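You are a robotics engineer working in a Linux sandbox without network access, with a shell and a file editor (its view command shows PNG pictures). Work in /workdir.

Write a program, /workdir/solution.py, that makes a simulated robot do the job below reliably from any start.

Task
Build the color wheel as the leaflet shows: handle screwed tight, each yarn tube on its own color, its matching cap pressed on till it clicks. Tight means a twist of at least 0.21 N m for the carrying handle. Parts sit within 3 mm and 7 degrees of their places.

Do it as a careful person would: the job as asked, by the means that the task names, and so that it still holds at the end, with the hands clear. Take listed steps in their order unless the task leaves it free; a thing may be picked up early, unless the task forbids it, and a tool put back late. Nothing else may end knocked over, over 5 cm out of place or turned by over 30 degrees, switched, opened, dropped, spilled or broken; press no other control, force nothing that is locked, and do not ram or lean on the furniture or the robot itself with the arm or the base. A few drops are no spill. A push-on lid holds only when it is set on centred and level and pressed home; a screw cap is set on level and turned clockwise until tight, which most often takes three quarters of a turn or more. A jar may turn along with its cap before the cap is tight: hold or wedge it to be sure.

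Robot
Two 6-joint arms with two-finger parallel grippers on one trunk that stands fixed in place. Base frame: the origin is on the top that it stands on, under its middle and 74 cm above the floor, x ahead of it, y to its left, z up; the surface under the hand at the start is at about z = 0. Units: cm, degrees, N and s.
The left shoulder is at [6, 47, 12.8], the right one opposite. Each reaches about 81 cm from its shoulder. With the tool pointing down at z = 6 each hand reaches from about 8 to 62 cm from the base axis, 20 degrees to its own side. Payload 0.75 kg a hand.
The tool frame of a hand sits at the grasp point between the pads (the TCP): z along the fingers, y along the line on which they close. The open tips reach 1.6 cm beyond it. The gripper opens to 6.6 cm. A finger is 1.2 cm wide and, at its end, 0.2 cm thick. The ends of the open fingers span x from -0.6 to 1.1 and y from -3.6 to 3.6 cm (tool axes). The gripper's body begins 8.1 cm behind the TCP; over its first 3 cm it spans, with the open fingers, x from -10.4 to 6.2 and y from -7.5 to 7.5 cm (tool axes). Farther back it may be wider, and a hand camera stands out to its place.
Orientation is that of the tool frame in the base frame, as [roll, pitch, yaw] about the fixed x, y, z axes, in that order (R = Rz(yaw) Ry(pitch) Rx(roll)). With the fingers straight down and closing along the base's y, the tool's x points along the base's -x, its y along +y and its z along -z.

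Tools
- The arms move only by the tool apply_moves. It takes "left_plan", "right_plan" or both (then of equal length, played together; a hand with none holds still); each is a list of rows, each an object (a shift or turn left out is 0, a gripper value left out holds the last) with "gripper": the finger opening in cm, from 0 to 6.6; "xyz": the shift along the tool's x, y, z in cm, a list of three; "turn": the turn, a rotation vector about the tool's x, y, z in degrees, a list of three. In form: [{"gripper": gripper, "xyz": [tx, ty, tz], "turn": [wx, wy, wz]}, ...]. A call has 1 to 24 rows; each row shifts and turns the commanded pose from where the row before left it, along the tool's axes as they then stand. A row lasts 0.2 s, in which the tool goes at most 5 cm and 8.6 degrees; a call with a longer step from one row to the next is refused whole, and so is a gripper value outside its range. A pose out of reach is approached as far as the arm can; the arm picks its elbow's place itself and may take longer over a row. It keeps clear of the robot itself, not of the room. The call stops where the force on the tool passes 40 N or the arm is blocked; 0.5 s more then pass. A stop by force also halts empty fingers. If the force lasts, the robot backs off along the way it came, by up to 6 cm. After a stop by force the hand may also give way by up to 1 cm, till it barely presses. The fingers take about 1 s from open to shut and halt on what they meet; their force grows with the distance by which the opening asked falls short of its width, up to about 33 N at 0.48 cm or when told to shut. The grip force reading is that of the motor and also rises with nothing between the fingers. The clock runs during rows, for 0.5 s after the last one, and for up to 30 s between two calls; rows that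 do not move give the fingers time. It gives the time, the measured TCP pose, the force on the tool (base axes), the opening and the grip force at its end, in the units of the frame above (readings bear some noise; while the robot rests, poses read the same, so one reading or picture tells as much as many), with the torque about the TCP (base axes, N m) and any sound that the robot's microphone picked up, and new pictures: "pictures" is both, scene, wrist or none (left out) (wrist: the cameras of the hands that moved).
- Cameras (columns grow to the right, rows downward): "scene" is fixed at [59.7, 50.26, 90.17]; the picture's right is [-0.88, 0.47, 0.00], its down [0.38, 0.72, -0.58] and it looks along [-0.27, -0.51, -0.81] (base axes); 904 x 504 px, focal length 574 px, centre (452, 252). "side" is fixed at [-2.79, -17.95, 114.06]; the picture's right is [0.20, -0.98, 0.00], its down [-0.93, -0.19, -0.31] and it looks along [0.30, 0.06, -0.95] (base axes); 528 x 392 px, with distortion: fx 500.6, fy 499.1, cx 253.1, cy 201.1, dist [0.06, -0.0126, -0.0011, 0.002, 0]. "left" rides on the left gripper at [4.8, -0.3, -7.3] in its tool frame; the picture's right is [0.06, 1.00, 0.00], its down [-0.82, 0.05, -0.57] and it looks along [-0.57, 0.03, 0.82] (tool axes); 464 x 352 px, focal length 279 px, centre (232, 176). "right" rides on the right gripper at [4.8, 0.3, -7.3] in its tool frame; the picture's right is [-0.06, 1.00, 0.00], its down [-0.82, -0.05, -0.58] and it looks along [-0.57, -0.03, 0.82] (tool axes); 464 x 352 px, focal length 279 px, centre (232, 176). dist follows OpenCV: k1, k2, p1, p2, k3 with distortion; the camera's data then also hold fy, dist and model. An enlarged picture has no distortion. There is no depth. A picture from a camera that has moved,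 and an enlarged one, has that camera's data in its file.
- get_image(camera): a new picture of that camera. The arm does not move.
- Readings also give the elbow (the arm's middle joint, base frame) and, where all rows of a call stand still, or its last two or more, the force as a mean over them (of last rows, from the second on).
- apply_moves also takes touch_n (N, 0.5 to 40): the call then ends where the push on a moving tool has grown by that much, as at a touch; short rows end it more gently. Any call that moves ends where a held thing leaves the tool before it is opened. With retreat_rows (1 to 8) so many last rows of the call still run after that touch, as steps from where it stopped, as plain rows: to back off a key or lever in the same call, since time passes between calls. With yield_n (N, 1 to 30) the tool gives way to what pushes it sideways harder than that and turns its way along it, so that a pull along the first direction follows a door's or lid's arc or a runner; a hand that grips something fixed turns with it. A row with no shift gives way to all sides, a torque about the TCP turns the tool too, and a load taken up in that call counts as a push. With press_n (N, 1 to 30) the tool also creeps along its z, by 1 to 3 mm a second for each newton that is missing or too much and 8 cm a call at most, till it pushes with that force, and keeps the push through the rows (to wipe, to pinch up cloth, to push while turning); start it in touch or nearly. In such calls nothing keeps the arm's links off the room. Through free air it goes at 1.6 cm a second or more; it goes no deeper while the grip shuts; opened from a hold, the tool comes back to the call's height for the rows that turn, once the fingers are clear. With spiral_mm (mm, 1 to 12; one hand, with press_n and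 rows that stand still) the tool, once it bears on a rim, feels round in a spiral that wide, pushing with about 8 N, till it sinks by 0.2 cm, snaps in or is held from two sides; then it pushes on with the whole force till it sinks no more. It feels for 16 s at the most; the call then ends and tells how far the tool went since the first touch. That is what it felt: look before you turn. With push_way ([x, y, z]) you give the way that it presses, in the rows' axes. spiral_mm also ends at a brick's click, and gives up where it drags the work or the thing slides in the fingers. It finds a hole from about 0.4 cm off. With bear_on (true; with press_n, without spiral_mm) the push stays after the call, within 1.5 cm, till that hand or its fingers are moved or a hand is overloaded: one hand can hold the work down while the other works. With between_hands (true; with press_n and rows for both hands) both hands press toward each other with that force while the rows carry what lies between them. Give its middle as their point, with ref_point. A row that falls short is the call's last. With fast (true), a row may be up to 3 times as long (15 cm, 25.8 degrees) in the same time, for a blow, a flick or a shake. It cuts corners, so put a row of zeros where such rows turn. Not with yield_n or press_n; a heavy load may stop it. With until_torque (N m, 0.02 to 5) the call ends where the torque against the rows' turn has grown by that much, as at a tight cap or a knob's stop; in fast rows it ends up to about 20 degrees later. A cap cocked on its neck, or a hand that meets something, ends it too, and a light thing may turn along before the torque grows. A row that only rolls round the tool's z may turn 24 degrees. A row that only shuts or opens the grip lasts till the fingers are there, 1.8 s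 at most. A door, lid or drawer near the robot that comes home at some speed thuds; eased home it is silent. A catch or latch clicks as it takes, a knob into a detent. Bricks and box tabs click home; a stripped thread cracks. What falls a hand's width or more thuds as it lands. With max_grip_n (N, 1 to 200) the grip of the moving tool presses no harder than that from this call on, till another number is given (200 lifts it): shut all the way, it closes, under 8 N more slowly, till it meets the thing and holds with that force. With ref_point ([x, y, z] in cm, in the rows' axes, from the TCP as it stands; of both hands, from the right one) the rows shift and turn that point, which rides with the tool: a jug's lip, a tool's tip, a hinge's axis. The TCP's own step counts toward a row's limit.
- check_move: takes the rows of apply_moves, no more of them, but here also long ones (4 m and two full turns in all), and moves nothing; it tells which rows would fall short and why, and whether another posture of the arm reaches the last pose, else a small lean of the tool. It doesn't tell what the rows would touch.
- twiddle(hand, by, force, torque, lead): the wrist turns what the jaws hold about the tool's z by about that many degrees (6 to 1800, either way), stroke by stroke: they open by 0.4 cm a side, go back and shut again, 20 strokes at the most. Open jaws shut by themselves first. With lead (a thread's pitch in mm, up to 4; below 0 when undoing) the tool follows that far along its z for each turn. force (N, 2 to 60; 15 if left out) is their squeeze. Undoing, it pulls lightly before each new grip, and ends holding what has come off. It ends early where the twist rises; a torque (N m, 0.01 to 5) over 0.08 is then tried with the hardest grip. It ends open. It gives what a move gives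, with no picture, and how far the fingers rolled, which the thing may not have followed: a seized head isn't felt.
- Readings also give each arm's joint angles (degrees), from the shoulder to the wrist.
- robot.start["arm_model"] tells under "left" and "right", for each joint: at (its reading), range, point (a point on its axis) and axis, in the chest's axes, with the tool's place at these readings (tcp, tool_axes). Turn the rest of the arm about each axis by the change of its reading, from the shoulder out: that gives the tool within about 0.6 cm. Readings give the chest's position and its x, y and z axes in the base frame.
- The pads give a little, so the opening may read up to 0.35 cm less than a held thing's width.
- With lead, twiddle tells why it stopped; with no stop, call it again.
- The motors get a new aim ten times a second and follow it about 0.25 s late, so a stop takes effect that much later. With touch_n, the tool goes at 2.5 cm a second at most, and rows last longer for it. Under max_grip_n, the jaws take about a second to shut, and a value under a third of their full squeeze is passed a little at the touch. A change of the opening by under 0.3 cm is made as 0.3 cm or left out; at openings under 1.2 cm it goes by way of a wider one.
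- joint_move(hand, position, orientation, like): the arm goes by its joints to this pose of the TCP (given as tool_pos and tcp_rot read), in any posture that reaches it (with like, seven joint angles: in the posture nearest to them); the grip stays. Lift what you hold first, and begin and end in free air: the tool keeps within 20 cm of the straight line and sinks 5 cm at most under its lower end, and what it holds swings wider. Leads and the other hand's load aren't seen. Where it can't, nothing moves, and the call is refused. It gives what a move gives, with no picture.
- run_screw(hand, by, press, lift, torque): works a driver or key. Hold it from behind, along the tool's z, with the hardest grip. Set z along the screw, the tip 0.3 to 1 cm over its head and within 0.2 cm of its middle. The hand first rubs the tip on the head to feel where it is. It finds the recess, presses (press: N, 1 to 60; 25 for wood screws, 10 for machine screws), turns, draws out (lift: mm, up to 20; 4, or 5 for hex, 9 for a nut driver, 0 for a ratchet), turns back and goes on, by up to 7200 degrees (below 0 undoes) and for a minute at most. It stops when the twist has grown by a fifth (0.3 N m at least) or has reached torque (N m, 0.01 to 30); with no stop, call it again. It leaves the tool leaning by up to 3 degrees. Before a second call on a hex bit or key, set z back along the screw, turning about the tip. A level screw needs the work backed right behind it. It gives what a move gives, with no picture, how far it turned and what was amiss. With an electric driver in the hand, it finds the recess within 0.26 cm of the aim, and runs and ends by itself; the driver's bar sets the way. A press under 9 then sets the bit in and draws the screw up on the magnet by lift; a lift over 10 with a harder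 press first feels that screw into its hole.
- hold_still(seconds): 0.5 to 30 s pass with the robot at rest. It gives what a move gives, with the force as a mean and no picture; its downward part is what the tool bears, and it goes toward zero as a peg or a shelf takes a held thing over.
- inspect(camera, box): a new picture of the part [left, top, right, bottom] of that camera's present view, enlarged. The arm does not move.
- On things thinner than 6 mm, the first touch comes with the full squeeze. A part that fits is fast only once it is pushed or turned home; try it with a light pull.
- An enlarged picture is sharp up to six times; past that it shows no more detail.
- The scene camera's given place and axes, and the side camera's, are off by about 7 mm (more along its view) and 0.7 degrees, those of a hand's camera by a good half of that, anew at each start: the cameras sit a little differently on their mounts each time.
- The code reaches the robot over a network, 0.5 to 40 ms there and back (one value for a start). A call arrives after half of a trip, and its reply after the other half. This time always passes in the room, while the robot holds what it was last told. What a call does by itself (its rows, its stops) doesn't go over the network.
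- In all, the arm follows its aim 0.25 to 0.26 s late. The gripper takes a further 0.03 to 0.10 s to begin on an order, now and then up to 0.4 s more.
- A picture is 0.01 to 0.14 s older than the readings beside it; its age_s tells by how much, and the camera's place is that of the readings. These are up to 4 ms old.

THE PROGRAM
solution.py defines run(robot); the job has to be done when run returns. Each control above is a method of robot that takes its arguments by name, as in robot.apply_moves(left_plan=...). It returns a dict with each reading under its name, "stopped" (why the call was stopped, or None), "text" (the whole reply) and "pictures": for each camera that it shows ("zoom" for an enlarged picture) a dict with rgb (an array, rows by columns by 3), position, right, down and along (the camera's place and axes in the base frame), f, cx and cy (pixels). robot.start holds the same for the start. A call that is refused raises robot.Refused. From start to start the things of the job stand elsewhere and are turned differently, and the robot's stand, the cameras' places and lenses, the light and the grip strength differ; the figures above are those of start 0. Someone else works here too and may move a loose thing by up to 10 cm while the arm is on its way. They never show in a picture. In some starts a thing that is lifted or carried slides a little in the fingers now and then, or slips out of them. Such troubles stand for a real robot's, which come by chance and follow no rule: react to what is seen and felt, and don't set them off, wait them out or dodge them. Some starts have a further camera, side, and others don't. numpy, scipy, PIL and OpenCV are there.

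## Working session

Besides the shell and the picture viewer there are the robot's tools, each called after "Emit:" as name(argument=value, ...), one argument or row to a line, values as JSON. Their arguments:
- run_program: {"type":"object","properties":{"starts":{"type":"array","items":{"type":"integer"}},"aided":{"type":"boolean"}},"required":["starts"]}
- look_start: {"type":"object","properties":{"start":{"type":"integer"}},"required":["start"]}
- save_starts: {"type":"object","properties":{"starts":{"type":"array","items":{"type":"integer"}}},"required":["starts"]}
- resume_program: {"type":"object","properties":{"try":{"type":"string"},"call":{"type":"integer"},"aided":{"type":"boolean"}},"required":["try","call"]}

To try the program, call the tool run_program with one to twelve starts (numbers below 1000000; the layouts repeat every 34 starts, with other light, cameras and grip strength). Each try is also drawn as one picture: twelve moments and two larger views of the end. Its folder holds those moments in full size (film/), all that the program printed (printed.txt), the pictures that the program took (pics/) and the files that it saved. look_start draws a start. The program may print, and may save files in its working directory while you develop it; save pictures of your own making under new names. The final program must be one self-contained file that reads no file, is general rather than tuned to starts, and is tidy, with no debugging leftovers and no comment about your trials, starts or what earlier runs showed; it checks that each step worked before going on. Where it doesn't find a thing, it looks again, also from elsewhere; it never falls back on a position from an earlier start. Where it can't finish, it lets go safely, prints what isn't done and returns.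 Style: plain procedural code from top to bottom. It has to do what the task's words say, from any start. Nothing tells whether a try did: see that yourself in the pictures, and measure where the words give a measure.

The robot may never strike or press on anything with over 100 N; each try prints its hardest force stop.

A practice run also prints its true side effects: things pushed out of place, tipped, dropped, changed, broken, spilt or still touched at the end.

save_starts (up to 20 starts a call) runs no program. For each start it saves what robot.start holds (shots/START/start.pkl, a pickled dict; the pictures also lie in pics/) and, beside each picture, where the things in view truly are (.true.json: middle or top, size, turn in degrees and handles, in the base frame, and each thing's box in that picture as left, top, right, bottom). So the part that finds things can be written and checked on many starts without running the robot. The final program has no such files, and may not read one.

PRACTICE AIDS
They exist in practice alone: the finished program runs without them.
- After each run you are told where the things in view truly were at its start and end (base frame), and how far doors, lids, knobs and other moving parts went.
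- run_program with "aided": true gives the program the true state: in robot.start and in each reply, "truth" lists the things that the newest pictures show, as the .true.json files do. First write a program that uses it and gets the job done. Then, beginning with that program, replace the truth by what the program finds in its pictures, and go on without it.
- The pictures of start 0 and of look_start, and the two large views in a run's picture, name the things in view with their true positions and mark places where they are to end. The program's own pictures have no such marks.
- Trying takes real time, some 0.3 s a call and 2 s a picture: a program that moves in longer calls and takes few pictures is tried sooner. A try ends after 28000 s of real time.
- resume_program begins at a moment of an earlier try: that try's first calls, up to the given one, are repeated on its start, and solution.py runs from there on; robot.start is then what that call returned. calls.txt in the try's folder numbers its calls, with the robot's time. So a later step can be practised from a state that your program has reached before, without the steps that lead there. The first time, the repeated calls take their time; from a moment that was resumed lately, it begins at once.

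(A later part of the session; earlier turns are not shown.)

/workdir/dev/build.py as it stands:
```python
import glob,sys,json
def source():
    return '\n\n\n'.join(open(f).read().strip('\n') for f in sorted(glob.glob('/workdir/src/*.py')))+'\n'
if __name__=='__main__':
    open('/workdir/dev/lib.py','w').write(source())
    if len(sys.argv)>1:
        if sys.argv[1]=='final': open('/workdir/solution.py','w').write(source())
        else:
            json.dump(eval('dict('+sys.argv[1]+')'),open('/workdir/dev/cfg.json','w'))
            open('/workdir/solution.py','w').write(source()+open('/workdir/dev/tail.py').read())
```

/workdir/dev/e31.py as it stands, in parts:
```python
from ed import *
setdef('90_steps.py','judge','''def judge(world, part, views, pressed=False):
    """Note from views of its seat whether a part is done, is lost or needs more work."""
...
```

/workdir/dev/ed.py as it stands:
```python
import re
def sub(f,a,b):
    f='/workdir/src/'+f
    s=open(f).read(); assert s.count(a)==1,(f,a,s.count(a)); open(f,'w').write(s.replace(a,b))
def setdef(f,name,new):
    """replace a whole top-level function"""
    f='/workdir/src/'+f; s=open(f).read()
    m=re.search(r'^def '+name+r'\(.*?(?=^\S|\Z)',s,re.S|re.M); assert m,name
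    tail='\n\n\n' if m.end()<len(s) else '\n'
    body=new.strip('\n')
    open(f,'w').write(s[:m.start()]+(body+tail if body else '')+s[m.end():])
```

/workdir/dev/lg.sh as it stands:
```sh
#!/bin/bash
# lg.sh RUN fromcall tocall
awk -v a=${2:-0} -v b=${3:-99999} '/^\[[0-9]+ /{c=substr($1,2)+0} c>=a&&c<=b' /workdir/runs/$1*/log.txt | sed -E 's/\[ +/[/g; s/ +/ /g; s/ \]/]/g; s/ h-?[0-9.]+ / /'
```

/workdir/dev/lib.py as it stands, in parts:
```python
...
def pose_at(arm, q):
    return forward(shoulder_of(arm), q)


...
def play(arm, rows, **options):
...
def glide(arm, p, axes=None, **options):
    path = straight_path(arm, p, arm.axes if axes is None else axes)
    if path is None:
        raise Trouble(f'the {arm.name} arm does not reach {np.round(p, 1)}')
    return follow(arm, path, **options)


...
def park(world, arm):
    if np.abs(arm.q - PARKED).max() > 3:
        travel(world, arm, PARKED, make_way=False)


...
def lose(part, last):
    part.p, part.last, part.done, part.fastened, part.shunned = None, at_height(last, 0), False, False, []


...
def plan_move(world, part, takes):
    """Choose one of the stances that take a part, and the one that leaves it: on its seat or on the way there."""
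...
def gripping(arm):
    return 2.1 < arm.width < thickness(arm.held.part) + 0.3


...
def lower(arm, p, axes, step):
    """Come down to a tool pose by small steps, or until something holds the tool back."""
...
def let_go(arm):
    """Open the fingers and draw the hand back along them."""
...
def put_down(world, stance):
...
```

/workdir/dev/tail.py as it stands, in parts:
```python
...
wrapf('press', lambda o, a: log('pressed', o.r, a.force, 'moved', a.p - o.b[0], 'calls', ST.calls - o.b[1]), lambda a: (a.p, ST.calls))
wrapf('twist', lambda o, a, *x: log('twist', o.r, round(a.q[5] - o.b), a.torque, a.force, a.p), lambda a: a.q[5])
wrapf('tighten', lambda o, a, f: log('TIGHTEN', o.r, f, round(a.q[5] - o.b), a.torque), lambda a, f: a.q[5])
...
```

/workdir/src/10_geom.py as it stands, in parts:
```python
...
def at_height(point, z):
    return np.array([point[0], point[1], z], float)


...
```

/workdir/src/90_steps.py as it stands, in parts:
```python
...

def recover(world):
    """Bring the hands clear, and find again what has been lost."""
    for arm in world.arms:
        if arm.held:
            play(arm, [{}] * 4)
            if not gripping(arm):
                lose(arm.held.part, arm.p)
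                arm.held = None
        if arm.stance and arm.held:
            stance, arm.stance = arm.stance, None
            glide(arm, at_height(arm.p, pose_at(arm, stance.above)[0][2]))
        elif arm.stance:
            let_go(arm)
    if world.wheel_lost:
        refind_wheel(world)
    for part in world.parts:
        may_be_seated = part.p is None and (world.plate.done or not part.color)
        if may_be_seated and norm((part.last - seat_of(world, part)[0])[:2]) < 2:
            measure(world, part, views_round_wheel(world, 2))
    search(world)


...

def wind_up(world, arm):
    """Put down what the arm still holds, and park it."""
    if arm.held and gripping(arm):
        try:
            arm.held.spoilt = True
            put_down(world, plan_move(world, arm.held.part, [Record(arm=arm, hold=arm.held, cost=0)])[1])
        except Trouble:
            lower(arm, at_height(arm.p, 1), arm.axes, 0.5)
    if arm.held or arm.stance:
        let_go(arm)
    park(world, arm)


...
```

Emit:
run_program(
  starts=[340,341,342,343,344,348,349,356,370,373],
  aided=true,
)

```text
start 340: the program ran to its end; ended at 260 s after 208 calls; force stops 0; side effects: none; picture: runs/047_start340/film.png
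truly, at the start (base frame, cm): color wheel base middle [25.8, -11.4, 4.3], turned -7.0 degrees; long spacer middle [33.1, -29.0, 2.9], turned 154.0 degrees; tube guide plate middle [39.0, -49.4, 2.3], turned -179.0 degrees; red yarn tube middle [44.0, 0.7, 1.2], turned 2.0 degrees; orange yarn tube middle [20.7, 6.8, 5.6], turned -61.0 degrees; yellow yarn tube middle [43.5, 32.2, 5.6], turned 93.0 degrees; green yarn tube middle [33.5, 13.7, 5.6], turned 165.0 degrees; blue yarn tube middle [32.4, 24.6, 5.6], turned -107.0 degrees; purple yarn tube middle [23.3, 11.7, 5.6], turned -35.0 degrees; carrying handle middle [45.3, -33.0, 2.3], turned -119.0 degrees; red tube cap middle [37.1, 6.6, 1.6], turned 179.0 degrees; orange tube cap middle [20.7, 25.2, 1.6], turned 175.0 degrees; yellow tube cap middle [29.8, 18.5, 1.6], turned 8.0 degrees; green tube cap middle [38.3, 31.9, 1.6], turned -9.0 degrees; blue tube cap middle [22.6, 34.6, 1.4], turned 148.0 degrees; purple tube cap middle [30.1, 32.3, 1.6], turned -160.0 degrees
truly, at the end (base frame, cm): color wheel base middle [25.8, -11.7, 4.3], turned -4.0 degrees; long spacer middle [25.8, -11.7, 3.1], turned 142.0 degrees; tube guide plate middle [25.8, -11.7, 6.2], turned 176.0 degrees; red yarn tube middle [44.0, 0.7, 1.2], turned 2.0 degrees; orange yarn tube middle [20.7, 6.8, 5.6], turned -61.0 degrees; yellow yarn tube middle [43.5, 32.2, 5.6], turned 93.0 degrees; green yarn tube middle [33.5, 13.7, 5.6], turned 165.0 degrees; blue yarn tube middle [32.4, 24.6, 5.6], turned -107.0 degrees; purple yarn tube middle [23.3, 11.7, 5.6], turned -35.0 degrees; carrying handle middle [42.1, -12.3, 3.3], turned -43.0 degrees; red tube cap middle [37.1, 6.6, 1.6], turned 179.0 degrees; orange tube cap middle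 [20.7, 25.2, 1.6], turned 175.0 degrees; yellow tube cap middle [29.8, 18.5, 1.6], turned 8.0 degrees; green tube cap middle [38.3, 31.9, 1.6], turned -9.0 degrees; blue tube cap middle [22.6, 34.6, 1.4], turned 148.0 degrees; purple tube cap middle [30.1, 32.3, 1.6], turned -160.0 degrees
CRASH
Stopped: <lambda>() takes 1 positional argument but 2 were given.
Not done: handle, red tube, orange tube, yellow tube, purple tube, blue tube, green tube, red cap, orange cap, yellow cap, purple cap, blue cap, green cap.

start 341: the program ran to its end; ended at 257 s after 213 calls; force stops 0; side effects: none; picture: runs/047_start341/film.png
truly, at the start (base frame, cm): color wheel base middle [34.6, 1.4, 4.3], turned -83.0 degrees; long spacer middle [45.3, -29.0, 2.9], turned -16.0 degrees; tube guide plate middle [23.0, -28.4, 2.1], turned 120.0 degrees; red yarn tube middle [26.4, 16.4, 5.6], turned -164.0 degrees; orange yarn tube middle [50.4, 20.6, 3.9], turned -18.0 degrees; yellow yarn tube middle [42.8, 42.5, 5.6], turned -98.0 degrees; green yarn tube middle [31.0, 28.7, 5.6], turned -99.0 degrees; blue yarn tube middle [27.4, 35.0, 5.6], turned -24.0 degrees; purple yarn tube middle [20.8, 35.2, 5.6], turned -110.0 degrees; carrying handle middle [39.6, -28.2, 2.3], turned 79.0 degrees; red tube cap middle [23.3, 22.5, 1.6], turned -90.0 degrees; orange tube cap middle [21.7, 27.5, 1.6], turned -52.0 degrees; yellow tube cap middle [42.0, 16.3, 1.6], turned 5.0 degrees; green tube cap middle [21.6, 44.8, 1.3], turned 62.0 degrees; blue tube cap middle [36.9, 18.4, 1.6], turned -78.0 degrees; purple tube cap middle [32.8, 37.6, 1.6], turned 142.0 degrees
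truly, at the end (base frame, cm): color wheel base middle [34.5, 1.5, 4.3], turned -83.0 degrees; long spacer middle [34.4, 1.5, 3.1], turned -15.0 degrees; tube guide plate middle [34.5, 1.5, 6.2], turned 156.0 degrees; red yarn tube middle [26.4, 16.4, 5.6], turned -164.0 degrees; orange yarn tube middle [50.4, 20.6, 3.9], turned -18.0 degrees; yellow yarn tube middle [42.8, 42.5, 5.6], turned -98.0 degrees; green yarn tube middle [31.0, 28.7, 5.6], turned -99.0 degrees; blue yarn tube middle [27.4, 35.0, 5.6], turned -24.0 degrees; purple yarn tube middle [20.8, 35.2, 5.6], turned -110.0 degrees; carrying handle middle [11.7, -4.2, 3.3], turned -76.0 degrees; red tube cap middle [23.3, 22.5, 1.6], turned -90.0 degrees; orange tube cap middle [21.7, 27.5, 1.6], turned -52.0 degrees; yellow tube cap middle [42.0, 16.3, 1.6], turned 5.0 degrees; green tube cap middle [21.6, 44.8, 1.3], turned 62.0 degrees; blue tube cap middle [36.9, 18.4, 1.6], turned -78.0 degrees; purple tube cap middle [32.8, 37.6, 1.6], turned 142.0 degrees
CRASH
Stopped: <lambda>() takes 1 positional argument but 2 were given.
Not done: handle, red tube, orange tube, yellow tube, purple tube, blue tube, green tube, red cap, orange cap, yellow cap, purple cap, blue cap, green cap.

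start 342: the program ran to its end; ended at 323 s after 258 calls; force stops 0; side effects: none; picture: runs/047_start342/film.png
truly, at the start (base frame, cm): color wheel base middle [29.3, -10.2, 4.3], turned 77.0 degrees; long spacer middle [23.4, -41.4, 2.9], turned -167.0 degrees; tube guide plate middle [38.7, -37.8, 2.4], turned 92.0 degrees; red yarn tube middle [35.2, 33.2, 5.6], turned -104.0 degrees; orange yarn tube middle [28.9, 33.9, 5.6], turned -110.0 degrees; yellow yarn tube middle [21.5, 19.8, 5.6], turned 131.0 degrees; green yarn tube middle [33.7, 1.3, 1.9], turned 173.0 degrees; blue yarn tube middle [52.9, 23.6, 1.3], turned -93.0 degrees; purple yarn tube middle [30.8, 12.1, 5.6], turned -102.0 degrees; carrying handle middle [18.8, -34.6, 1.8], turned 128.0 degrees; red tube cap middle [45.1, 7.6, 1.6], turned 31.0 degrees; orange tube cap middle [23.5, 13.1, 1.6], turned -86.0 degrees; yellow tube cap middle [24.1, 5.6, 1.5], turned 24.0 degrees; green tube cap middle [18.9, 32.3, 1.3], turned -7.0 degrees; blue tube cap middle [28.2, 17.4, 1.6], turned 165.0 degrees; purple tube cap middle [32.1, 22.9, 1.6], turned -99.0 degrees
truly, at the end (base frame, cm): color wheel base middle [28.9, -10.7, 4.3], turned 79.0 degrees; long spacer middle [28.8, -10.7, 3.1], turned -166.0 degrees; tube guide plate middle [28.9, -10.7, 6.2], turned 19.0 degrees; red yarn tube middle [35.2, 33.2, 5.6], turned -104.0 degrees; orange yarn tube middle [28.9, 33.9, 5.6], turned -110.0 degrees; yellow yarn tube middle [21.5, 19.8, 5.6], turned 131.0 degrees; green yarn tube middle [12.5, -15.8, 4.8], turned 96.0 degrees; blue yarn tube middle [52.9, 23.6, 1.3], turned -93.0 degrees; purple yarn tube middle [30.8, 12.1, 5.6], turned -102.0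 degrees; carrying handle middle [14.0, 0.0, 3.3], turned 50.0 degrees; red tube cap middle [45.1, 7.6, 1.6], turned 31.0 degrees; orange tube cap middle [23.5, 13.1, 1.6], turned -86.0 degrees; yellow tube cap middle [24.1, 5.6, 1.5], turned 24.0 degrees; green tube cap middle [18.9, 32.3, 1.3], turned -7.0 degrees; blue tube cap middle [28.2, 17.4, 1.6], turned 165.0 degrees; purple tube cap middle [32.1, 22.9, 1.6], turned -99.0 degrees
CRASH
Stopped: <lambda>() takes 1 positional argument but 2 were given.
Not done: handle, red tube, orange tube, yellow tube, purple tube, blue tube, green tube, red cap, orange cap, yellow cap, purple cap, blue cap, green cap.

start 343: the program ran to its end; ended at 316 s after 255 calls; force stops 0; side effects: none; picture: runs/047_start343/film.png
truly, at the start (base frame, cm): color wheel base middle [20.5, -16.2, 4.3], turned -108.0 degrees; long spacer middle [30.0, -29.9, 1.5], turned -176.0 degrees; tube guide plate middle [28.6, -49.7, 2.5], turned 92.0 degrees; red yarn tube middle [20.2, 2.1, 5.6], turned 105.0 degrees; orange yarn tube middle [52.6, 24.9, 1.2], turned 88.0 degrees; yellow yarn tube middle [52.4, 9.5, 1.2], turned -89.0 degrees; green yarn tube middle [24.6, 27.9, 5.6], turned 158.0 degrees; blue yarn tube middle [28.8, 2.8, 5.6], turned -7.0 degrees; purple yarn tube middle [30.5, 12.6, 5.6], turned -107.0 degrees; carrying handle middle [44.5, -36.8, 2.3], turned 44.0 degrees; red tube cap middle [20.1, 9.2, 1.6], turned 174.0 degrees; orange tube cap middle [39.5, 28.9, 1.6], turned 83.0 degrees; yellow tube cap middle [20.8, 17.6, 1.6], turned 68.0 degrees; green tube cap middle [40.5, 1.8, 1.6], turned -43.0 degrees; blue tube cap middle [32.0, 18.8, 1.6], turned -169.0 degrees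; purple tube cap middle [32.6, 27.8, 1.6], turned 165.0 degrees
truly, at the end (base frame, cm): color wheel base middle [20.5, -16.6, 4.3], turned -107.0 degrees; long spacer middle [20.4, -16.7, 3.1], turned 26.0 degrees; tube guide plate middle [20.5, -16.6, 6.2], turned 133.0 degrees; red yarn tube middle [20.2, 2.1, 5.6], turned 105.0 degrees; orange yarn tube middle [52.6, 24.9, 1.2], turned 88.0 degrees; yellow yarn tube middle [52.4, 9.5, 1.2], turned -89.0 degrees; green yarn tube middle [24.6, 27.9, 5.6], turned 158.0 degrees; blue yarn tube middle [28.8, 2.8, 5.6], turned -7.0 degrees; purple yarn tube middle [30.5, 12.6, 5.6], turned -107.0 degrees; carrying handle middle [42.7, -15.8, 3.3], turned -100.0 degrees; red tube cap middle [20.1, 9.2, 1.6], turned 174.0 degrees; orange tube cap middle [39.5, 28.9, 1.6], turned 83.0 degrees; yellow tube cap middle [20.8, 17.6, 1.6], turned 68.0 degrees; green tube cap middle [40.5, 1.8, 1.6], turned -43.0 degrees; blue tube cap middle [32.0, 18.8, 1.6], turned -169.0 degrees; purple tube cap middle [32.6, 27.8, 1.6], turned 165.0 degrees
spacer: something green has come in the way
CRASH
Stopped: <lambda>() takes 1 positional argument but 2 were given.
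Not done: handle, red tube, orange tube, yellow tube, purple tube, blue tube, green tube, red cap, orange cap, yellow cap, purple cap, blue cap, green cap.

start 344: the program ran to its end; ended at 254 s after 204 calls; force stops 0; side effects: none; picture: runs/047_start344/film.png
truly, at the start (base frame, cm): color wheel base middle [34.2, 1.8, 4.3], turned -91.0 degrees; long spacer middle [33.3, -22.2, 2.9], turned -34.0 degrees; tube guide plate middle [23.0, -35.8, 2.1], turned 9.0 degrees; red yarn tube middle [27.7, 27.2, 5.6], turned -82.0 degrees; orange yarn tube middle [27.3, 32.1, 5.6], turned -105.0 degrees; yellow yarn tube middle [23.3, 20.3, 5.6], turned 142.0 degrees; green yarn tube middle [29.2, 38.9, 5.6], turned -119.0 degrees; blue yarn tube middle [35.9, 29.6, 5.6], turned -88.0 degrees; purple yarn tube middle [45.3, 34.8, 5.6], turned 18.0 degrees; carrying handle middle [44.2, -36.3, 2.3], turned -150.0 degrees; red tube cap middle [29.8, 20.1, 1.6], turned -150.0 degrees; orange tube cap middle [39.8, 42.7, 1.6], turned 149.0 degrees; yellow tube cap middle [37.6, 15.9, 1.6], turned -15.0 degrees; green tube cap middle [45.6, 18.6, 1.6], turned 110.0 degrees; blue tube cap middle [18.9, 35.0, 1.6], turned -55.0 degrees; purple tube cap middle [46.1, 42.3, 1.4], turned 132.0 degrees
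truly, at the end (base frame, cm): color wheel base middle [24.9, 3.1, 4.3], turned -83.0 degrees; long spacer middle [24.8, 3.1, 3.1], turned -40.0 degrees; tube guide plate middle [24.9, 3.1, 6.2], turned 37.0 degrees; red yarn tube middle [27.7, 27.2, 5.6], turned -82.0 degrees; orange yarn tube middle [27.3, 32.1, 5.6], turned -105.0 degrees; yellow yarn tube middle [23.3, 20.3, 5.6], turned 142.0 degrees; green yarn tube middle [29.2, 38.9, 5.6], turned -119.0 degrees; blue yarn tube middle [35.9, 29.6, 5.6], turned -88.0 degrees; purple yarn tube middle [45.3, 34.8, 5.6], turned 18.0 degrees; carrying handle middle [24.9, 3.1, 11.0], turned 41.0 degrees; red tube cap middle [29.8, 20.1, 1.6], turned -150.0 degrees; orange tube cap middle [39.8, 42.7, 1.6], turned 149.0 degrees; yellow tube cap middle [37.6, 15.9, 1.6], turned -15.0 degrees; green tube cap middle [45.6, 18.6, 1.6], turned 110.0 degrees; blue tube cap middle [18.9, 35.0, 1.6], turned -55.0 degrees; purple tube cap middle [46.1, 42.3, 1.4], turned 132.0 degrees
CRASH
Stopped: <lambda>() takes 1 positional argument but 2 were given.
Not done: handle, red tube, orange tube, yellow tube, purple tube, blue tube, green tube, red cap, orange cap, yellow cap, purple cap, blue cap, green cap.

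start 348: the program ran to its end; ended at 264 s after 217 calls; force stops 0; side effects: none; picture: runs/047_start348/film.png
truly, at the start (base frame, cm): color wheel base middle [34.4, 7.4, 4.3], turned -19.0 degrees; long spacer middle [46.4, -12.3, 2.9], turned -73.0 degrees; tube guide plate middle [19.7, -23.0, 1.8], turned 158.0 degrees; red yarn tube middle [36.1, 28.2, 5.6], turned 2.0 degrees; orange yarn tube middle [36.8, 32.5, 5.6], turned -90.0 degrees; yellow yarn tube middle [23.7, 27.9, 5.6], turned -59.0 degrees; green yarn tube middle [29.0, 38.0, 5.6], turned -38.0 degrees; blue yarn tube middle [45.7, 52.0, 5.6], turned 137.0 degrees; purple yarn tube middle [24.2, 53.0, 5.6], turned 94.0 degrees; carrying handle middle [45.1, -27.3, 2.3], turned -124.0 degrees; red tube cap middle [18.7, 26.2, 1.2], turned -89.0 degrees; orange tube cap middle [36.3, 52.5, 1.6], turned 56.0 degrees; yellow tube cap middle [27.6, 32.7, 1.6], turned 175.0 degrees; green tube cap middle [27.9, 43.5, 1.6], turned 90.0 degrees; blue tube cap middle [23.3, 47.5, 1.6], turned -90.0 degrees; purple tube cap middle [29.6, 27.0, 1.6], turned 113.0 degrees
truly, at the end (base frame, cm): color wheel base middle [34.2, 8.0, 4.3], turned -19.0 degrees; long spacer middle [34.3, 8.1, 3.1], turned -72.0 degrees; tube guide plate middle [34.3, 8.1, 6.2], turned 101.0 degrees; red yarn tube middle [36.1, 28.2, 5.6], turned 2.0 degrees; orange yarn tube middle [36.8, 32.5, 5.6], turned -90.0 degrees; yellow yarn tube middle [23.7, 27.9, 5.6], turned -59.0 degrees; green yarn tube middle [29.0, 38.0, 5.6], turned -38.0 degrees; blue yarn tube middle [45.7, 52.0, 5.6], turned 137.0 degrees; purple yarn tube middle [24.2, 53.0, 5.6], turned 94.0 degrees; carrying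 handle middle [43.9, 22.1, 3.3], turned 45.0 degrees; red tube cap middle [18.7, 26.2, 1.2], turned -89.0 degrees; orange tube cap middle [36.3, 52.5, 1.6], turned 56.0 degrees; yellow tube cap middle [27.6, 32.7, 1.6], turned 175.0 degrees; green tube cap middle [27.9, 43.5, 1.6], turned 90.0 degrees; blue tube cap middle [23.3, 47.5, 1.6], turned -90.0 degrees; purple tube cap middle [29.6, 27.0, 1.6], turned 113.0 degrees
CRASH
Stopped: <lambda>() takes 1 positional argument but 2 were given.
Not done: handle, red tube, orange tube, yellow tube, purple tube, blue tube, green tube, red cap, orange cap, yellow cap, purple cap, blue cap, green cap.

start 349: the program ran to its end; ended at 286 s after 228 calls; force stops 0; side effects: none; picture: runs/047_start349/film.png
truly, at the start (base frame, cm): color wheel base middle [25.3, -1.2, 4.3], turned -163.0 degrees; long spacer middle [31.4, -15.4, 1.5], turned -179.0 degrees; tube guide plate middle [37.5, -40.0, 2.6], turned 77.0 degrees; red yarn tube middle [46.2, 32.6, 5.6], turned 150.0 degrees; orange yarn tube middle [38.1, 16.7, 5.6], turned -13.0 degrees; yellow yarn tube middle [36.7, 41.5, 5.6], turned -128.0 degrees; green yarn tube middle [46.1, 17.4, 5.6], turned 20.0 degrees; blue yarn tube middle [21.9, 26.4, 5.6], turned 152.0 degrees; purple yarn tube middle [42.8, 37.6, 5.6], turned -88.0 degrees; carrying handle middle [23.2, -37.9, 2.3], turned 118.0 degrees; red tube cap middle [20.4, 20.0, 1.6], turned -94.0 degrees; orange tube cap middle [19.7, 42.9, 1.3], turned -25.0 degrees; yellow tube cap middle [28.1, 35.3, 1.6], turned -78.0 degrees; green tube cap middle [26.7, 42.9, 1.6], turned -144.0 degrees; blue tube cap middle [46.6, 44.1, 1.2], turned 130.0 degrees; purple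 tube cap middle [21.5, 33.2, 1.6], turned -37.0 degrees
truly, at the end (base frame, cm): color wheel base middle [25.2, -1.8, 4.3], turned -163.0 degrees; long spacer middle [25.2, -1.8, 3.1], turned 31.0 degrees; tube guide plate middle [25.2, -1.8, 6.2], turned 77.0 degrees; red yarn tube middle [46.2, 32.6, 5.6], turned 150.0 degrees; orange yarn tube middle [38.1, 16.7, 5.6], turned -13.0 degrees; yellow yarn tube middle [36.7, 41.5, 5.6], turned -128.0 degrees; green yarn tube middle [46.1, 17.4, 5.6], turned 20.0 degrees; blue yarn tube middle [21.9, 26.4, 5.6], turned 152.0 degrees; purple yarn tube middle [42.8, 37.6, 5.6], turned -88.0 degrees; carrying handle middle [39.8, -12.0, 3.3], turned -178.0 degrees; red tube cap middle [20.4, 20.0, 1.6], turned -94.0 degrees; orange tube cap middle [19.7, 42.9, 1.3], turned -25.0 degrees; yellow tube cap middle [28.1, 35.3, 1.6], turned -78.0 degrees; green tube cap middle [26.7, 42.9, 1.6], turned -144.0 degrees; blue tube cap middle [46.6, 44.1, 1.2], turned 130.0 degrees; purple tube cap middle [21.5, 33.2, 1.6], turned -37.0 degrees
CRASH
Stopped: <lambda>() takes 1 positional argument but 2 were given.
Not done: handle, red tube, orange tube, yellow tube, purple tube, blue tube, green tube, red cap, orange cap, yellow cap, purple cap, blue cap, green cap.

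start 356: the program ran to its end; ended at 259 s after 210 calls; force stops 0; side effects: none; picture: runs/047_start356/film.png
truly, at the start (base frame, cm): color wheel base middle [26.9, -10.1, 4.3], turned -19.0 degrees; long spacer middle [30.1, -32.9, 2.9], turned -124.0 degrees; tube guide plate middle [34.7, -49.2, 2.6], turned -33.0 degrees; red yarn tube middle [50.6, 12.5, 4.3], turned -71.0 degrees; orange yarn tube middle [21.0, 17.6, 5.6], turned -68.0 degrees; yellow yarn tube middle [31.1, 28.1, 5.6], turned -77.0 degrees; green yarn tube middle [21.1, 10.8, 5.6], turned -136.0 degrees; blue yarn tube middle [33.2, 17.6, 5.6], turned -131.0 degrees; purple yarn tube middle [37.0, 8.4, 5.6], turned -170.0 degrees; carrying handle middle [36.8, -29.7, 2.3], turned -103.0 degrees; red tube cap middle [42.8, 34.5, 1.4], turned -171.0 degrees; orange tube cap middle [30.8, 6.5, 1.6], turned 1.0 degrees; yellow tube cap middle [26.2, 17.7, 1.6], turned 159.0 degrees; green tube cap middle [20.5, 34.0, 1.3], turned 79.0 degrees; blue tube cap middle [20.2, 23.5, 1.6], turned -109.0 degrees; purple tube cap middle [43.3, 7.1, 1.6], turned -86.0 degrees
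truly, at the end (base frame, cm): color wheel base middle [26.9, -10.1, 4.3], turned -19.0 degrees; long spacer middle [26.8, -10.1, 3.1], turned -140.0 degrees; tube guide plate middle [26.9, -10.1, 6.2], turned -20.0 degrees; red yarn tube middle [50.6, 12.5, 4.3], turned -71.0 degrees; orange yarn tube middle [21.0, 17.6, 5.6], turned -68.0 degrees; yellow yarn tube middle [31.1, 28.1, 5.6], turned -77.0 degrees; green yarn tube middle [21.1, 10.8, 5.6], turned -136.0 degrees; blue yarn tube middle [33.2, 17.6, 5.6], turned -131.0 degrees; purple yarn tube middle [37.0, 8.4, 5.6], turned -170.0 degrees; carrying handle middle [39.7, -23.6, 3.3], turned -76.0 degrees; red tube cap middle [42.8, 34.5, 1.4], turned -171.0 degrees; orange tube cap middle [30.8, 6.5, 1.6], turned 1.0 degrees; yellow tube cap middle [26.2, 17.7, 1.6], turned 159.0 degrees; green tube cap middle [20.5, 34.0, 1.3], turned 79.0 degrees; blue tube cap middle [20.2, 23.5, 1.6], turned -109.0 degrees; purple tube cap middle [43.3, 7.1, 1.6], turned -86.0 degrees
CRASH
Stopped: <lambda>() takes 1 positional argument but 2 were given.
Not done: handle, red tube, orange tube, yellow tube, purple tube, blue tube, green tube, red cap, orange cap, yellow cap, purple cap, blue cap, green cap.

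start 370: the program ran to its end; ended at 339 s after 268 calls; force stops 0; side effects: none; picture: runs/047_start370/film.png
truly, at the start (base frame, cm): color wheel base middle [32.0, -14.6, 4.3], turned -5.0 degrees; long spacer middle [20.9, -33.2, 2.9], turned 44.0 degrees; tube guide plate middle [27.7, -48.5, 2.4], turned -1.0 degrees; red yarn tube middle [40.9, 28.1, 5.6], turned 23.0 degrees; orange yarn tube middle [52.5, 19.2, 1.2], turned 91.0 degrees; yellow yarn tube middle [24.2, -4.0, 1.3], turned 156.0 degrees; green yarn tube middle [13.0, 24.5, 1.2], turned 90.0 degrees; blue yarn tube middle [32.8, 16.2, 5.6], turned 85.0 degrees; purple yarn tube middle [33.1, 20.9, 5.6], turned -14.0 degrees; carrying handle middle [49.3, -37.7, 1.5], turned 23.0 degrees; red tube cap middle [23.3, 7.5, 1.6], turned -90.0 degrees; orange tube cap middle [26.4, 28.2, 1.6], turned -90.0 degrees; yellow tube cap middle [42.7, 2.5, 1.6], turned -73.0 degrees; green tube cap middle [21.7, 15.0, 1.6], turned 105.0 degrees; blue tube cap middle [47.8, 25.0, 1.3], turned -168.0 degrees; purple tube cap middle [34.1, 27.3, 1.6], turned -55.0 degrees
truly, at the end (base frame, cm): color wheel base middle [31.8, -15.2, 4.3], turned -4.0 degrees; long spacer middle [31.8, -15.1, 3.1], turned 29.0 degrees; tube guide plate middle [31.8, -15.2, 6.2], turned 56.0 degrees; red yarn tube middle [40.9, 28.1, 5.6], turned 23.0 degrees; orange yarn tube middle [52.5, 19.2, 1.2], turned 91.0 degrees; yellow yarn tube middle [11.5, -6.1, 4.8], turned 118.0 degrees; green yarn tube middle [13.0, 24.5, 1.2], turned 90.0 degrees; blue yarn tube middle [32.8, 16.2, 5.6], turned 85.0 degrees; purple yarn tube middle [33.1, 20.9, 5.6], turned -14.0 degrees; carrying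 handle middle [45.3, -22.3, 3.3], turned 27.0 degrees; red tube cap middle [23.3, 7.5, 1.6], turned -90.0 degrees; orange tube cap middle [26.4, 28.2, 1.6], turned -90.0 degrees; yellow tube cap middle [42.7, 2.5, 1.6], turned -73.0 degrees; green tube cap middle [21.7, 15.0, 1.6], turned 105.0 degrees; blue tube cap middle [47.8, 25.0, 1.3], turned -168.0 degrees; purple tube cap middle [34.1, 27.3, 1.6], turned -55.0 degrees
plate: the right arm was stopped: stopped in row 6 (right hand): the held thing left the tool; the commanded pose is now the measured one
CRASH
Stopped: <lambda>() takes 1 positional argument but 2 were given.
Not done: handle, red tube, orange tube, yellow tube, purple tube, blue tube, green tube, red cap, orange cap, yellow cap, purple cap, blue cap, green cap.

start 373: the program ran to its end; ended at 299 s after 253 calls; force stops 0; side effects: none; picture: runs/047_start373/film.png
truly, at the start (base frame, cm): color wheel base middle [33.9, 7.6, 4.3], turned 10.0 degrees; long spacer middle [46.5, -21.1, 2.9], turned 13.0 degrees; tube guide plate middle [24.7, -29.4, 2.2], turned -82.0 degrees; red yarn tube middle [23.6, 27.4, 5.6], turned -33.0 degrees; orange yarn tube middle [22.1, 40.6, 5.6], turned -36.0 degrees; yellow yarn tube middle [32.6, 26.5, 5.6], turned -64.0 degrees; green yarn tube middle [19.9, 32.6, 5.6], turned -124.0 degrees; blue yarn tube middle [45.6, 26.9, 5.6], turned -135.0 degrees; purple yarn tube middle [33.2, 38.3, 5.6], turned -26.0 degrees; carrying handle middle [46.3, -12.7, 2.2], turned -26.0 degrees; red tube cap middle [37.8, 27.4, 1.6], turned -162.0 degrees; orange tube cap middle [26.6, 51.4, 1.6], turned 165.0 degrees; yellow tube cap middle [32.1, 44.8, 1.6], turned 53.0 degrees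; green tube cap middle [35.0, 53.7, 1.6], turned -103.0 degrees; blue tube cap middle [20.2, 47.1, 1.6], turned 9.0 degrees; purple tube cap middle [47.9, 36.1, 1.2], turned -111.0 degrees
truly, at the end (base frame, cm): color wheel base middle [33.9, 7.6, 4.3], turned 10.0 degrees; long spacer middle [33.9, 7.6, 3.1], turned 28.0 degrees; tube guide plate middle [33.9, 7.6, 6.2], turned 9.0 degrees; red yarn tube middle [23.6, 27.4, 5.6], turned -33.0 degrees; orange yarn tube middle [22.1, 40.6, 5.6], turned -36.0 degrees; yellow yarn tube middle [32.6, 26.5, 5.6], turned -64.0 degrees; green yarn tube middle [19.9, 32.6, 5.6], turned -124.0 degrees; blue yarn tube middle [45.6, 26.9, 5.6], turned -135.0 degrees; purple yarn tube middle [33.2, 38.3, 5.6], turned -26.0 degrees; carrying handle middle [16.4, -0.3, 3.3], turned -12.0 degrees; red tube cap middle [37.8, 27.4, 1.6], turned -162.0 degrees; orange tube cap middle [26.6, 51.4, 1.6], turned 165.0 degrees; yellow tube cap middle [32.1, 44.8, 1.6], turned 53.0 degrees; green tube cap middle [35.0, 53.7, 1.6], turned -103.0 degrees; blue tube cap middle [20.2, 47.1, 1.6], turned 9.0 degrees; purple tube cap middle [47.9, 36.1, 1.2], turned -111.0 degrees
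CRASH
Stopped: <lambda>() takes 1 positional argument but 2 were given.
Not done: handle, red tube, orange tube, yellow tube, purple tube, blue tube, green tube, red cap, orange cap, yellow cap, purple cap, blue cap, green cap.
```

```bash
cd /workdir/dev; sed -i "s/round(a.q\[5\] - o.b), a.torque, a.force, a.p), lambda a: a.q\[5\])/round(a.q[5] - o.b), a.torque, a.force, a.p, a.held.part.p), lambda a, *x: a.q[5])/" tail.py; grep -n "'twist'" tail.py | cut -c1-200; for s in 340 342 344 348 349 370; do echo == $s; grep "MEASURED.*plate\|gauge.*handle" /workdir/runs/047_start$s/log.txt | tail -2 | sed -E 's/ +/ /g; s/up\[[^]]*\]//' | cut -c1-110; done; bash lg.sh 047_start344 185 300 | grep -v "File\|\^\|^ *[a-z_]*[ (]" | cut -c1-150; bash lg.sh 047_start343 0 140 | grep -B8 -A12 PRINT | cut -c1-130
```

```text
70:wrapf('twist', lambda o, a, *x: log('twist', o.r, round(a.q[5] - o.b), a.torque, a.force, a.p, a.held.part.p), lambda a, *x: a.q[5])
== 340
[180 228s] gauge 1.4s handle [ 25.91 -11.41 13.8 ]  h126.9 T[26.0, -11.5, 13.8] t1 sh0.12 n2 miss[ 0.19 -0.17]
[186 235s] gauge 1.0s handle [ 25.65 -11.25 12.57]  h81.5 T[25.8, -11.4, 12.6] t1 sh0.65 n2 miss[-0.07 -0.01] 
== 342
[228 288s] gauge 1.2s handle [ 29.37 -10.34 13.47]  h148.1 T[29.2, -10.3, 13.5] t1 sh0.82 n2 miss[-0.1 -0.12] 
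[234 295s] gauge 1.2s handle [ 29.37 -10.18 13.06]  h110.5 T[29.3, -10.2, 13.1] t1 sh0.77 n2 miss[-0.03 0.08] 
== 344
[174 219s] gauge 0.7s handle [34.63 1.73 14.07]  h129.0 T[34.2, 1.8, 14.1] t0 sh0.70 n2 miss[-0.01 0.12] d[0.0
[180 224s] gauge 0.8s handle [34.49 1.62 12.08]  h170.9 T[34.1, 1.7, 12.1] t1 sh0.72 n2 miss[-0.09 0.05] d[-0.
== 348
[193 238s] gauge 0.9s handle [34.31 7.21 13.82]  h157.6 T[34.1, 7.4, 13.9] t0 sh0.73 n2 miss[-0.34 0. ] d[-0.2
[199 244s] gauge 0.7s handle [34.7 7.19 12.6 ]  h170.1 T[34.5, 7.4, 12.7] t1 sh0.85 n2 miss[0.04 0.02] d[ 0. 0
== 349
[199 253s] gauge 1.1s handle [25.55 -1.28 13.87]  h-178.1 T[25.2, -1.3, 13.9] t1 sh0.78 n2 miss[-0.14 -0. ] d[
[205 260s] gauge 0.9s handle [25.66 -1.31 12.49]  h-172.0 T[25.3, -1.3, 12.5] t1 sh0.78 n2 miss[ 0.01 -0.06] d
== 370
[242 312s] gauge 0.6s handle [ 32.34 -14.66 13.86]  h-137.7 T[31.7, -14.8, 13.9] t1 sh0.80 n2 miss[-0.24 -0.21
[248 317s] gauge 0.5s handle [ 32.69 -14.48 12.57]  h-128.7 T[32.1, -14.6, 12.6] t1 sh0.82 n2 miss[ 0.12 -0.03
[194 239s] lined up [0.04 0.1 -1.48] calls 14
[197 242s] lowered [-0.01 0.07 0.03] F [2.5 -1.1 7.6] handle [34.6 1.68 10.94]
[198 244s] CRASH Traceback (most recent call last):
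TypeError: <lambda>() takes 1 positional argument but 2 were given

[198 244s] PRINT Stopped: <lambda>() takes 1 positional argument but 2 were given.
[198 244s] PLAN 0.1s handle 
[199 246s] STOP stopped in row 8 (left hand): the arm was blocked (hand on something outside); the commanded pose is now the measured one
[201 248s] lowered [-0. 0.35 11.97] F [-0.2 6.9 12.3] handle [24.93 5.66 10.14]
[202 250s] grip left 5.6 -> 5.62
[204 254s] PRINT Not done: handle, red tube, orange tube, yellow tube, purple tube, blue tube, green tube, red cap, orange cap, yellow cap, purple cap
[204 254s] END cpu 36.118797132
[80 115s] grip right 5.6 -> 5.6
[81 116s] PLAN 1.3s spacer 
 take right c0.3 lean60 p[29.14 -30.02 1.41] w5.4 q[52. 16. 116. -20. 71. -31.] 
 put right c0.4 lean60 p[40. -28. 2.1] w5.4 q[51. 39. 90. -44. 95. 141.]
[83 121s] refit spacer [29.12 -29.98 1.69] up[-3.47 57.17 1.74] T[30.0, -29.9, 1.5] t90 sh0.89 d[-0.02 0.04 0.28]
[85 122s] refit spacer [29.1 -30.02 2.] up[-3.39 57.18 -1.42] T[30.0, -29.9, 1.5] t90 sh0.87 d[-0.02 -0.04 0.31]
[88 126s] grip right 0 -> 2.83
[91 131s] inhand spacer [40.12 -28.5 5.11] up[-0.69 1.87 57.27] T[41.1, -28.2, 5.2] t2 sh0.94 d[-0.29 -0.07 0.61] 1.7
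[91 131s] PRINT spacer: something green has come in the way
[101 140s] detect 0.4s 
 green tube lost 
 green cap [39.92 1.54 1.74] up[0. 0. 57.3] T[40.5, 1.8, 1.6] t0
[117 159s] detect 1.0s 
 green tube [24.67 27.89 5.59] up[0. 0. 57.3] T[24.6, 27.9, 5.6] t0 
 green cap [39.92 1.53 1.76] up[0. 0. 57.3] T[40.5, 1.8, 1.6] t0
[117 159s] PLAN 0.7s spacer 
 take held 
 put right c0.4 lean58 p[40. -28. 2.1] w5.4 q[51. 38. 89. -43. 95. 140.]
[119 161s] inhand spacer [40.1 -27.98 5.17] up[0.2 0.27 57.3] T[41.0, -27.7, 5.2] t0 sh0.82 d[-0.02 0.01 -0.] 0.1
[126 167s] lowered [0.14 -0.03 0.7] F [-6.2 -5.9 8.1] spacer [40.16 -28.03 2.]
[127 168s] grip right 5.4 -> 5.44
```

```bash
cd /workdir/dev; python - <<'E'
from ed import *
f='90_steps.py'
sub(f,'''def recover(world):
    """Bring the hands clear, and find again what has been lost."""
    for arm in world.arms:
        if arm.held:
            play(arm, [{}] * 4)
            if not gripping(arm):
                lose(arm.held.part, arm.p)
                arm.held = None
        if arm.stance and arm.held:
            stance, arm.stance = arm.stance, None
            glide(arm, at_height(arm.p, pose_at(arm, stance.above)[0][2]))
        elif arm.stance:
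            let_go(arm)
''','''def come_clear(arm):
    """Raise the hand from where it was at work, with its part if it still has one."""
    if arm.held:
        play(arm, [{}] * 4)
        if not gripping(arm):
            lose(arm.held.part, arm.p)
            arm.held = None
    if arm.stance and arm.held:
        stance, arm.stance = arm.stance, None
        glide(arm, at_height(arm.p, pose_at(arm, stance.above)[0][2]))
    elif arm.stance:
        let_go(arm)


def recover(world):
    """Bring the hands clear, and find again what has been lost."""
    for arm in world.arms:
        come_clear(arm)
''')
setdef(f,'wind_up','''def wind_up(world, arm):
    """Put down what the arm still holds, and park it."""
    come_clear(arm)
    if arm.held:
        try:
            arm.held.spoilt = True
            put_down(world, plan_move(world, arm.held.part, [Record(arm=arm, hold=arm.held, cost=0)])[1])
        except Trouble:
            lower(arm, at_height(arm.p, 1), arm.axes, 0.5)
            let_go(arm)
    park(world, arm)
''')
E
python build.py; python lint.py; python build.py "dump=1,count=3"
```

```text
unused run
long []
blank []
```

Emit:
run_program(
  starts=[373],
  aided=true,
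)

```text
start 373: the program ran to its end; ended at 365 s after 249 calls; force stops 0; side effects: none; picture: runs/048_start373/film.png
truly, at the start (base frame, cm): color wheel base middle [33.9, 7.6, 4.3], turned 10.0 degrees; long spacer middle [46.5, -21.1, 2.9], turned 13.0 degrees; tube guide plate middle [24.7, -29.4, 2.2], turned -82.0 degrees; red yarn tube middle [23.6, 27.4, 5.6], turned -33.0 degrees; orange yarn tube middle [22.1, 40.6, 5.6], turned -36.0 degrees; yellow yarn tube middle [32.6, 26.5, 5.6], turned -64.0 degrees; green yarn tube middle [19.9, 32.6, 5.6], turned -124.0 degrees; blue yarn tube middle [45.6, 26.9, 5.6], turned -135.0 degrees; purple yarn tube middle [33.2, 38.3, 5.6], turned -26.0 degrees; carrying handle middle [46.3, -12.7, 2.2], turned -26.0 degrees; red tube cap middle [37.8, 27.4, 1.6], turned -162.0 degrees; orange tube cap middle [26.6, 51.4, 1.6], turned 165.0 degrees; yellow tube cap middle [32.1, 44.8, 1.6], turned 53.0 degrees; green tube cap middle [35.0, 53.7, 1.6], turned -103.0 degrees; blue tube cap middle [20.2, 47.1, 1.6], turned 9.0 degrees; purple tube cap middle [47.9, 36.1, 1.2], turned -111.0 degrees
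truly, at the end (base frame, cm): color wheel base middle [33.9, 7.7, 4.3], turned 10.0 degrees; long spacer middle [33.9, 7.7, 3.1], turned 29.0 degrees; tube guide plate middle [33.9, 7.7, 6.2], turned 7.0 degrees; red yarn tube middle [23.6, 27.4, 5.6], turned -33.0 degrees; orange yarn tube middle [22.1, 40.6, 5.6], turned -36.0 degrees; yellow yarn tube middle [32.6, 26.5, 5.6], turned -64.0 degrees; green yarn tube middle [19.9, 32.6, 5.6], turned -124.0 degrees; blue yarn tube middle [45.6, 26.9, 5.6], turned -135.0 degrees; purple yarn tube middle [33.2, 38.3, 5.6], turned -26.0 degrees; carrying handle middle [33.9, 7.7, 10.5], turned 78.0 degrees; red tube cap middle [37.8, 27.4, 1.6], turned -162.0 degrees; orange tube cap middle [26.6, 51.4, 1.6], turned 165.0 degrees; yellow tube cap middle [32.1, 44.8, 1.6], turned 53.0 degrees; green tube cap middle [35.0, 53.7, 1.6], turned -103.0 degrees; blue tube cap middle [20.2, 47.1, 1.6], turned 9.0 degrees; purple tube cap middle [47.9, 36.1, 1.2], turned -111.0 degrees
```

```bash
cd /workdir/dev; bash lg.sh 048_start373 200 400 | grep "lowered\|twist\|TIGHT\|PRINT\|MEAS\|CRASH" | cut -c1-170
```

```text
[206 249s] lowered [0.02 0.01 0.02] F [0.1 0.1 5.4] handle [33.5 7.86 10.92]
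[209 259s] twist False 185 [-0.07 -0.01 0.09] [-4.3 5.6 -2.3] [33.61 7.58 13.99] [33.37 7.56 10.83]
[215 278s] twist False 312 [0.12 -0.07 0.11] [-5. 5.8 0.] [33.29 7.87 13.74] [33.28 7.84 10.65]
[221 296s] twist False 312 [0.13 -0.1 0.1] [-5.7 5.2 -0.6] [33.29 7.86 13.52] [33.28 7.84 10.49]
[227 316s] twist False 312 [-0.17 -0.06 0.09] [-6.5 6.4 0.4] [33.15 7.94 13.25] [33.13 7.92 10.38]
[235 343s] twist False 312 [-0.11 0.07 0.13] [-4.2 3.7 -2.1] [33.16 7.95 13.11] [33.14 7.96 10.35]
[240 356s] twist True 20 [-0.01 0.08 -0.37] [2. -1.1 0.9] [33.47 8.14 13.46] [33.48 8.13 10.49]
[243 358s] TIGHTEN True 0.08 6 [0.07 0.02 0.49]
[249 365s] MEASURED True handle [33.48 7.83 10.42] up[-0.35 -0.14 57.3] T[33.9, 7.7, 10.5] t0 sh0.72/0.95 n2 [-0.02 -0.01 -0.08]
```

```bash
cd /workdir/dev; python build.py "dump=1"
```

```text
(no output)
```

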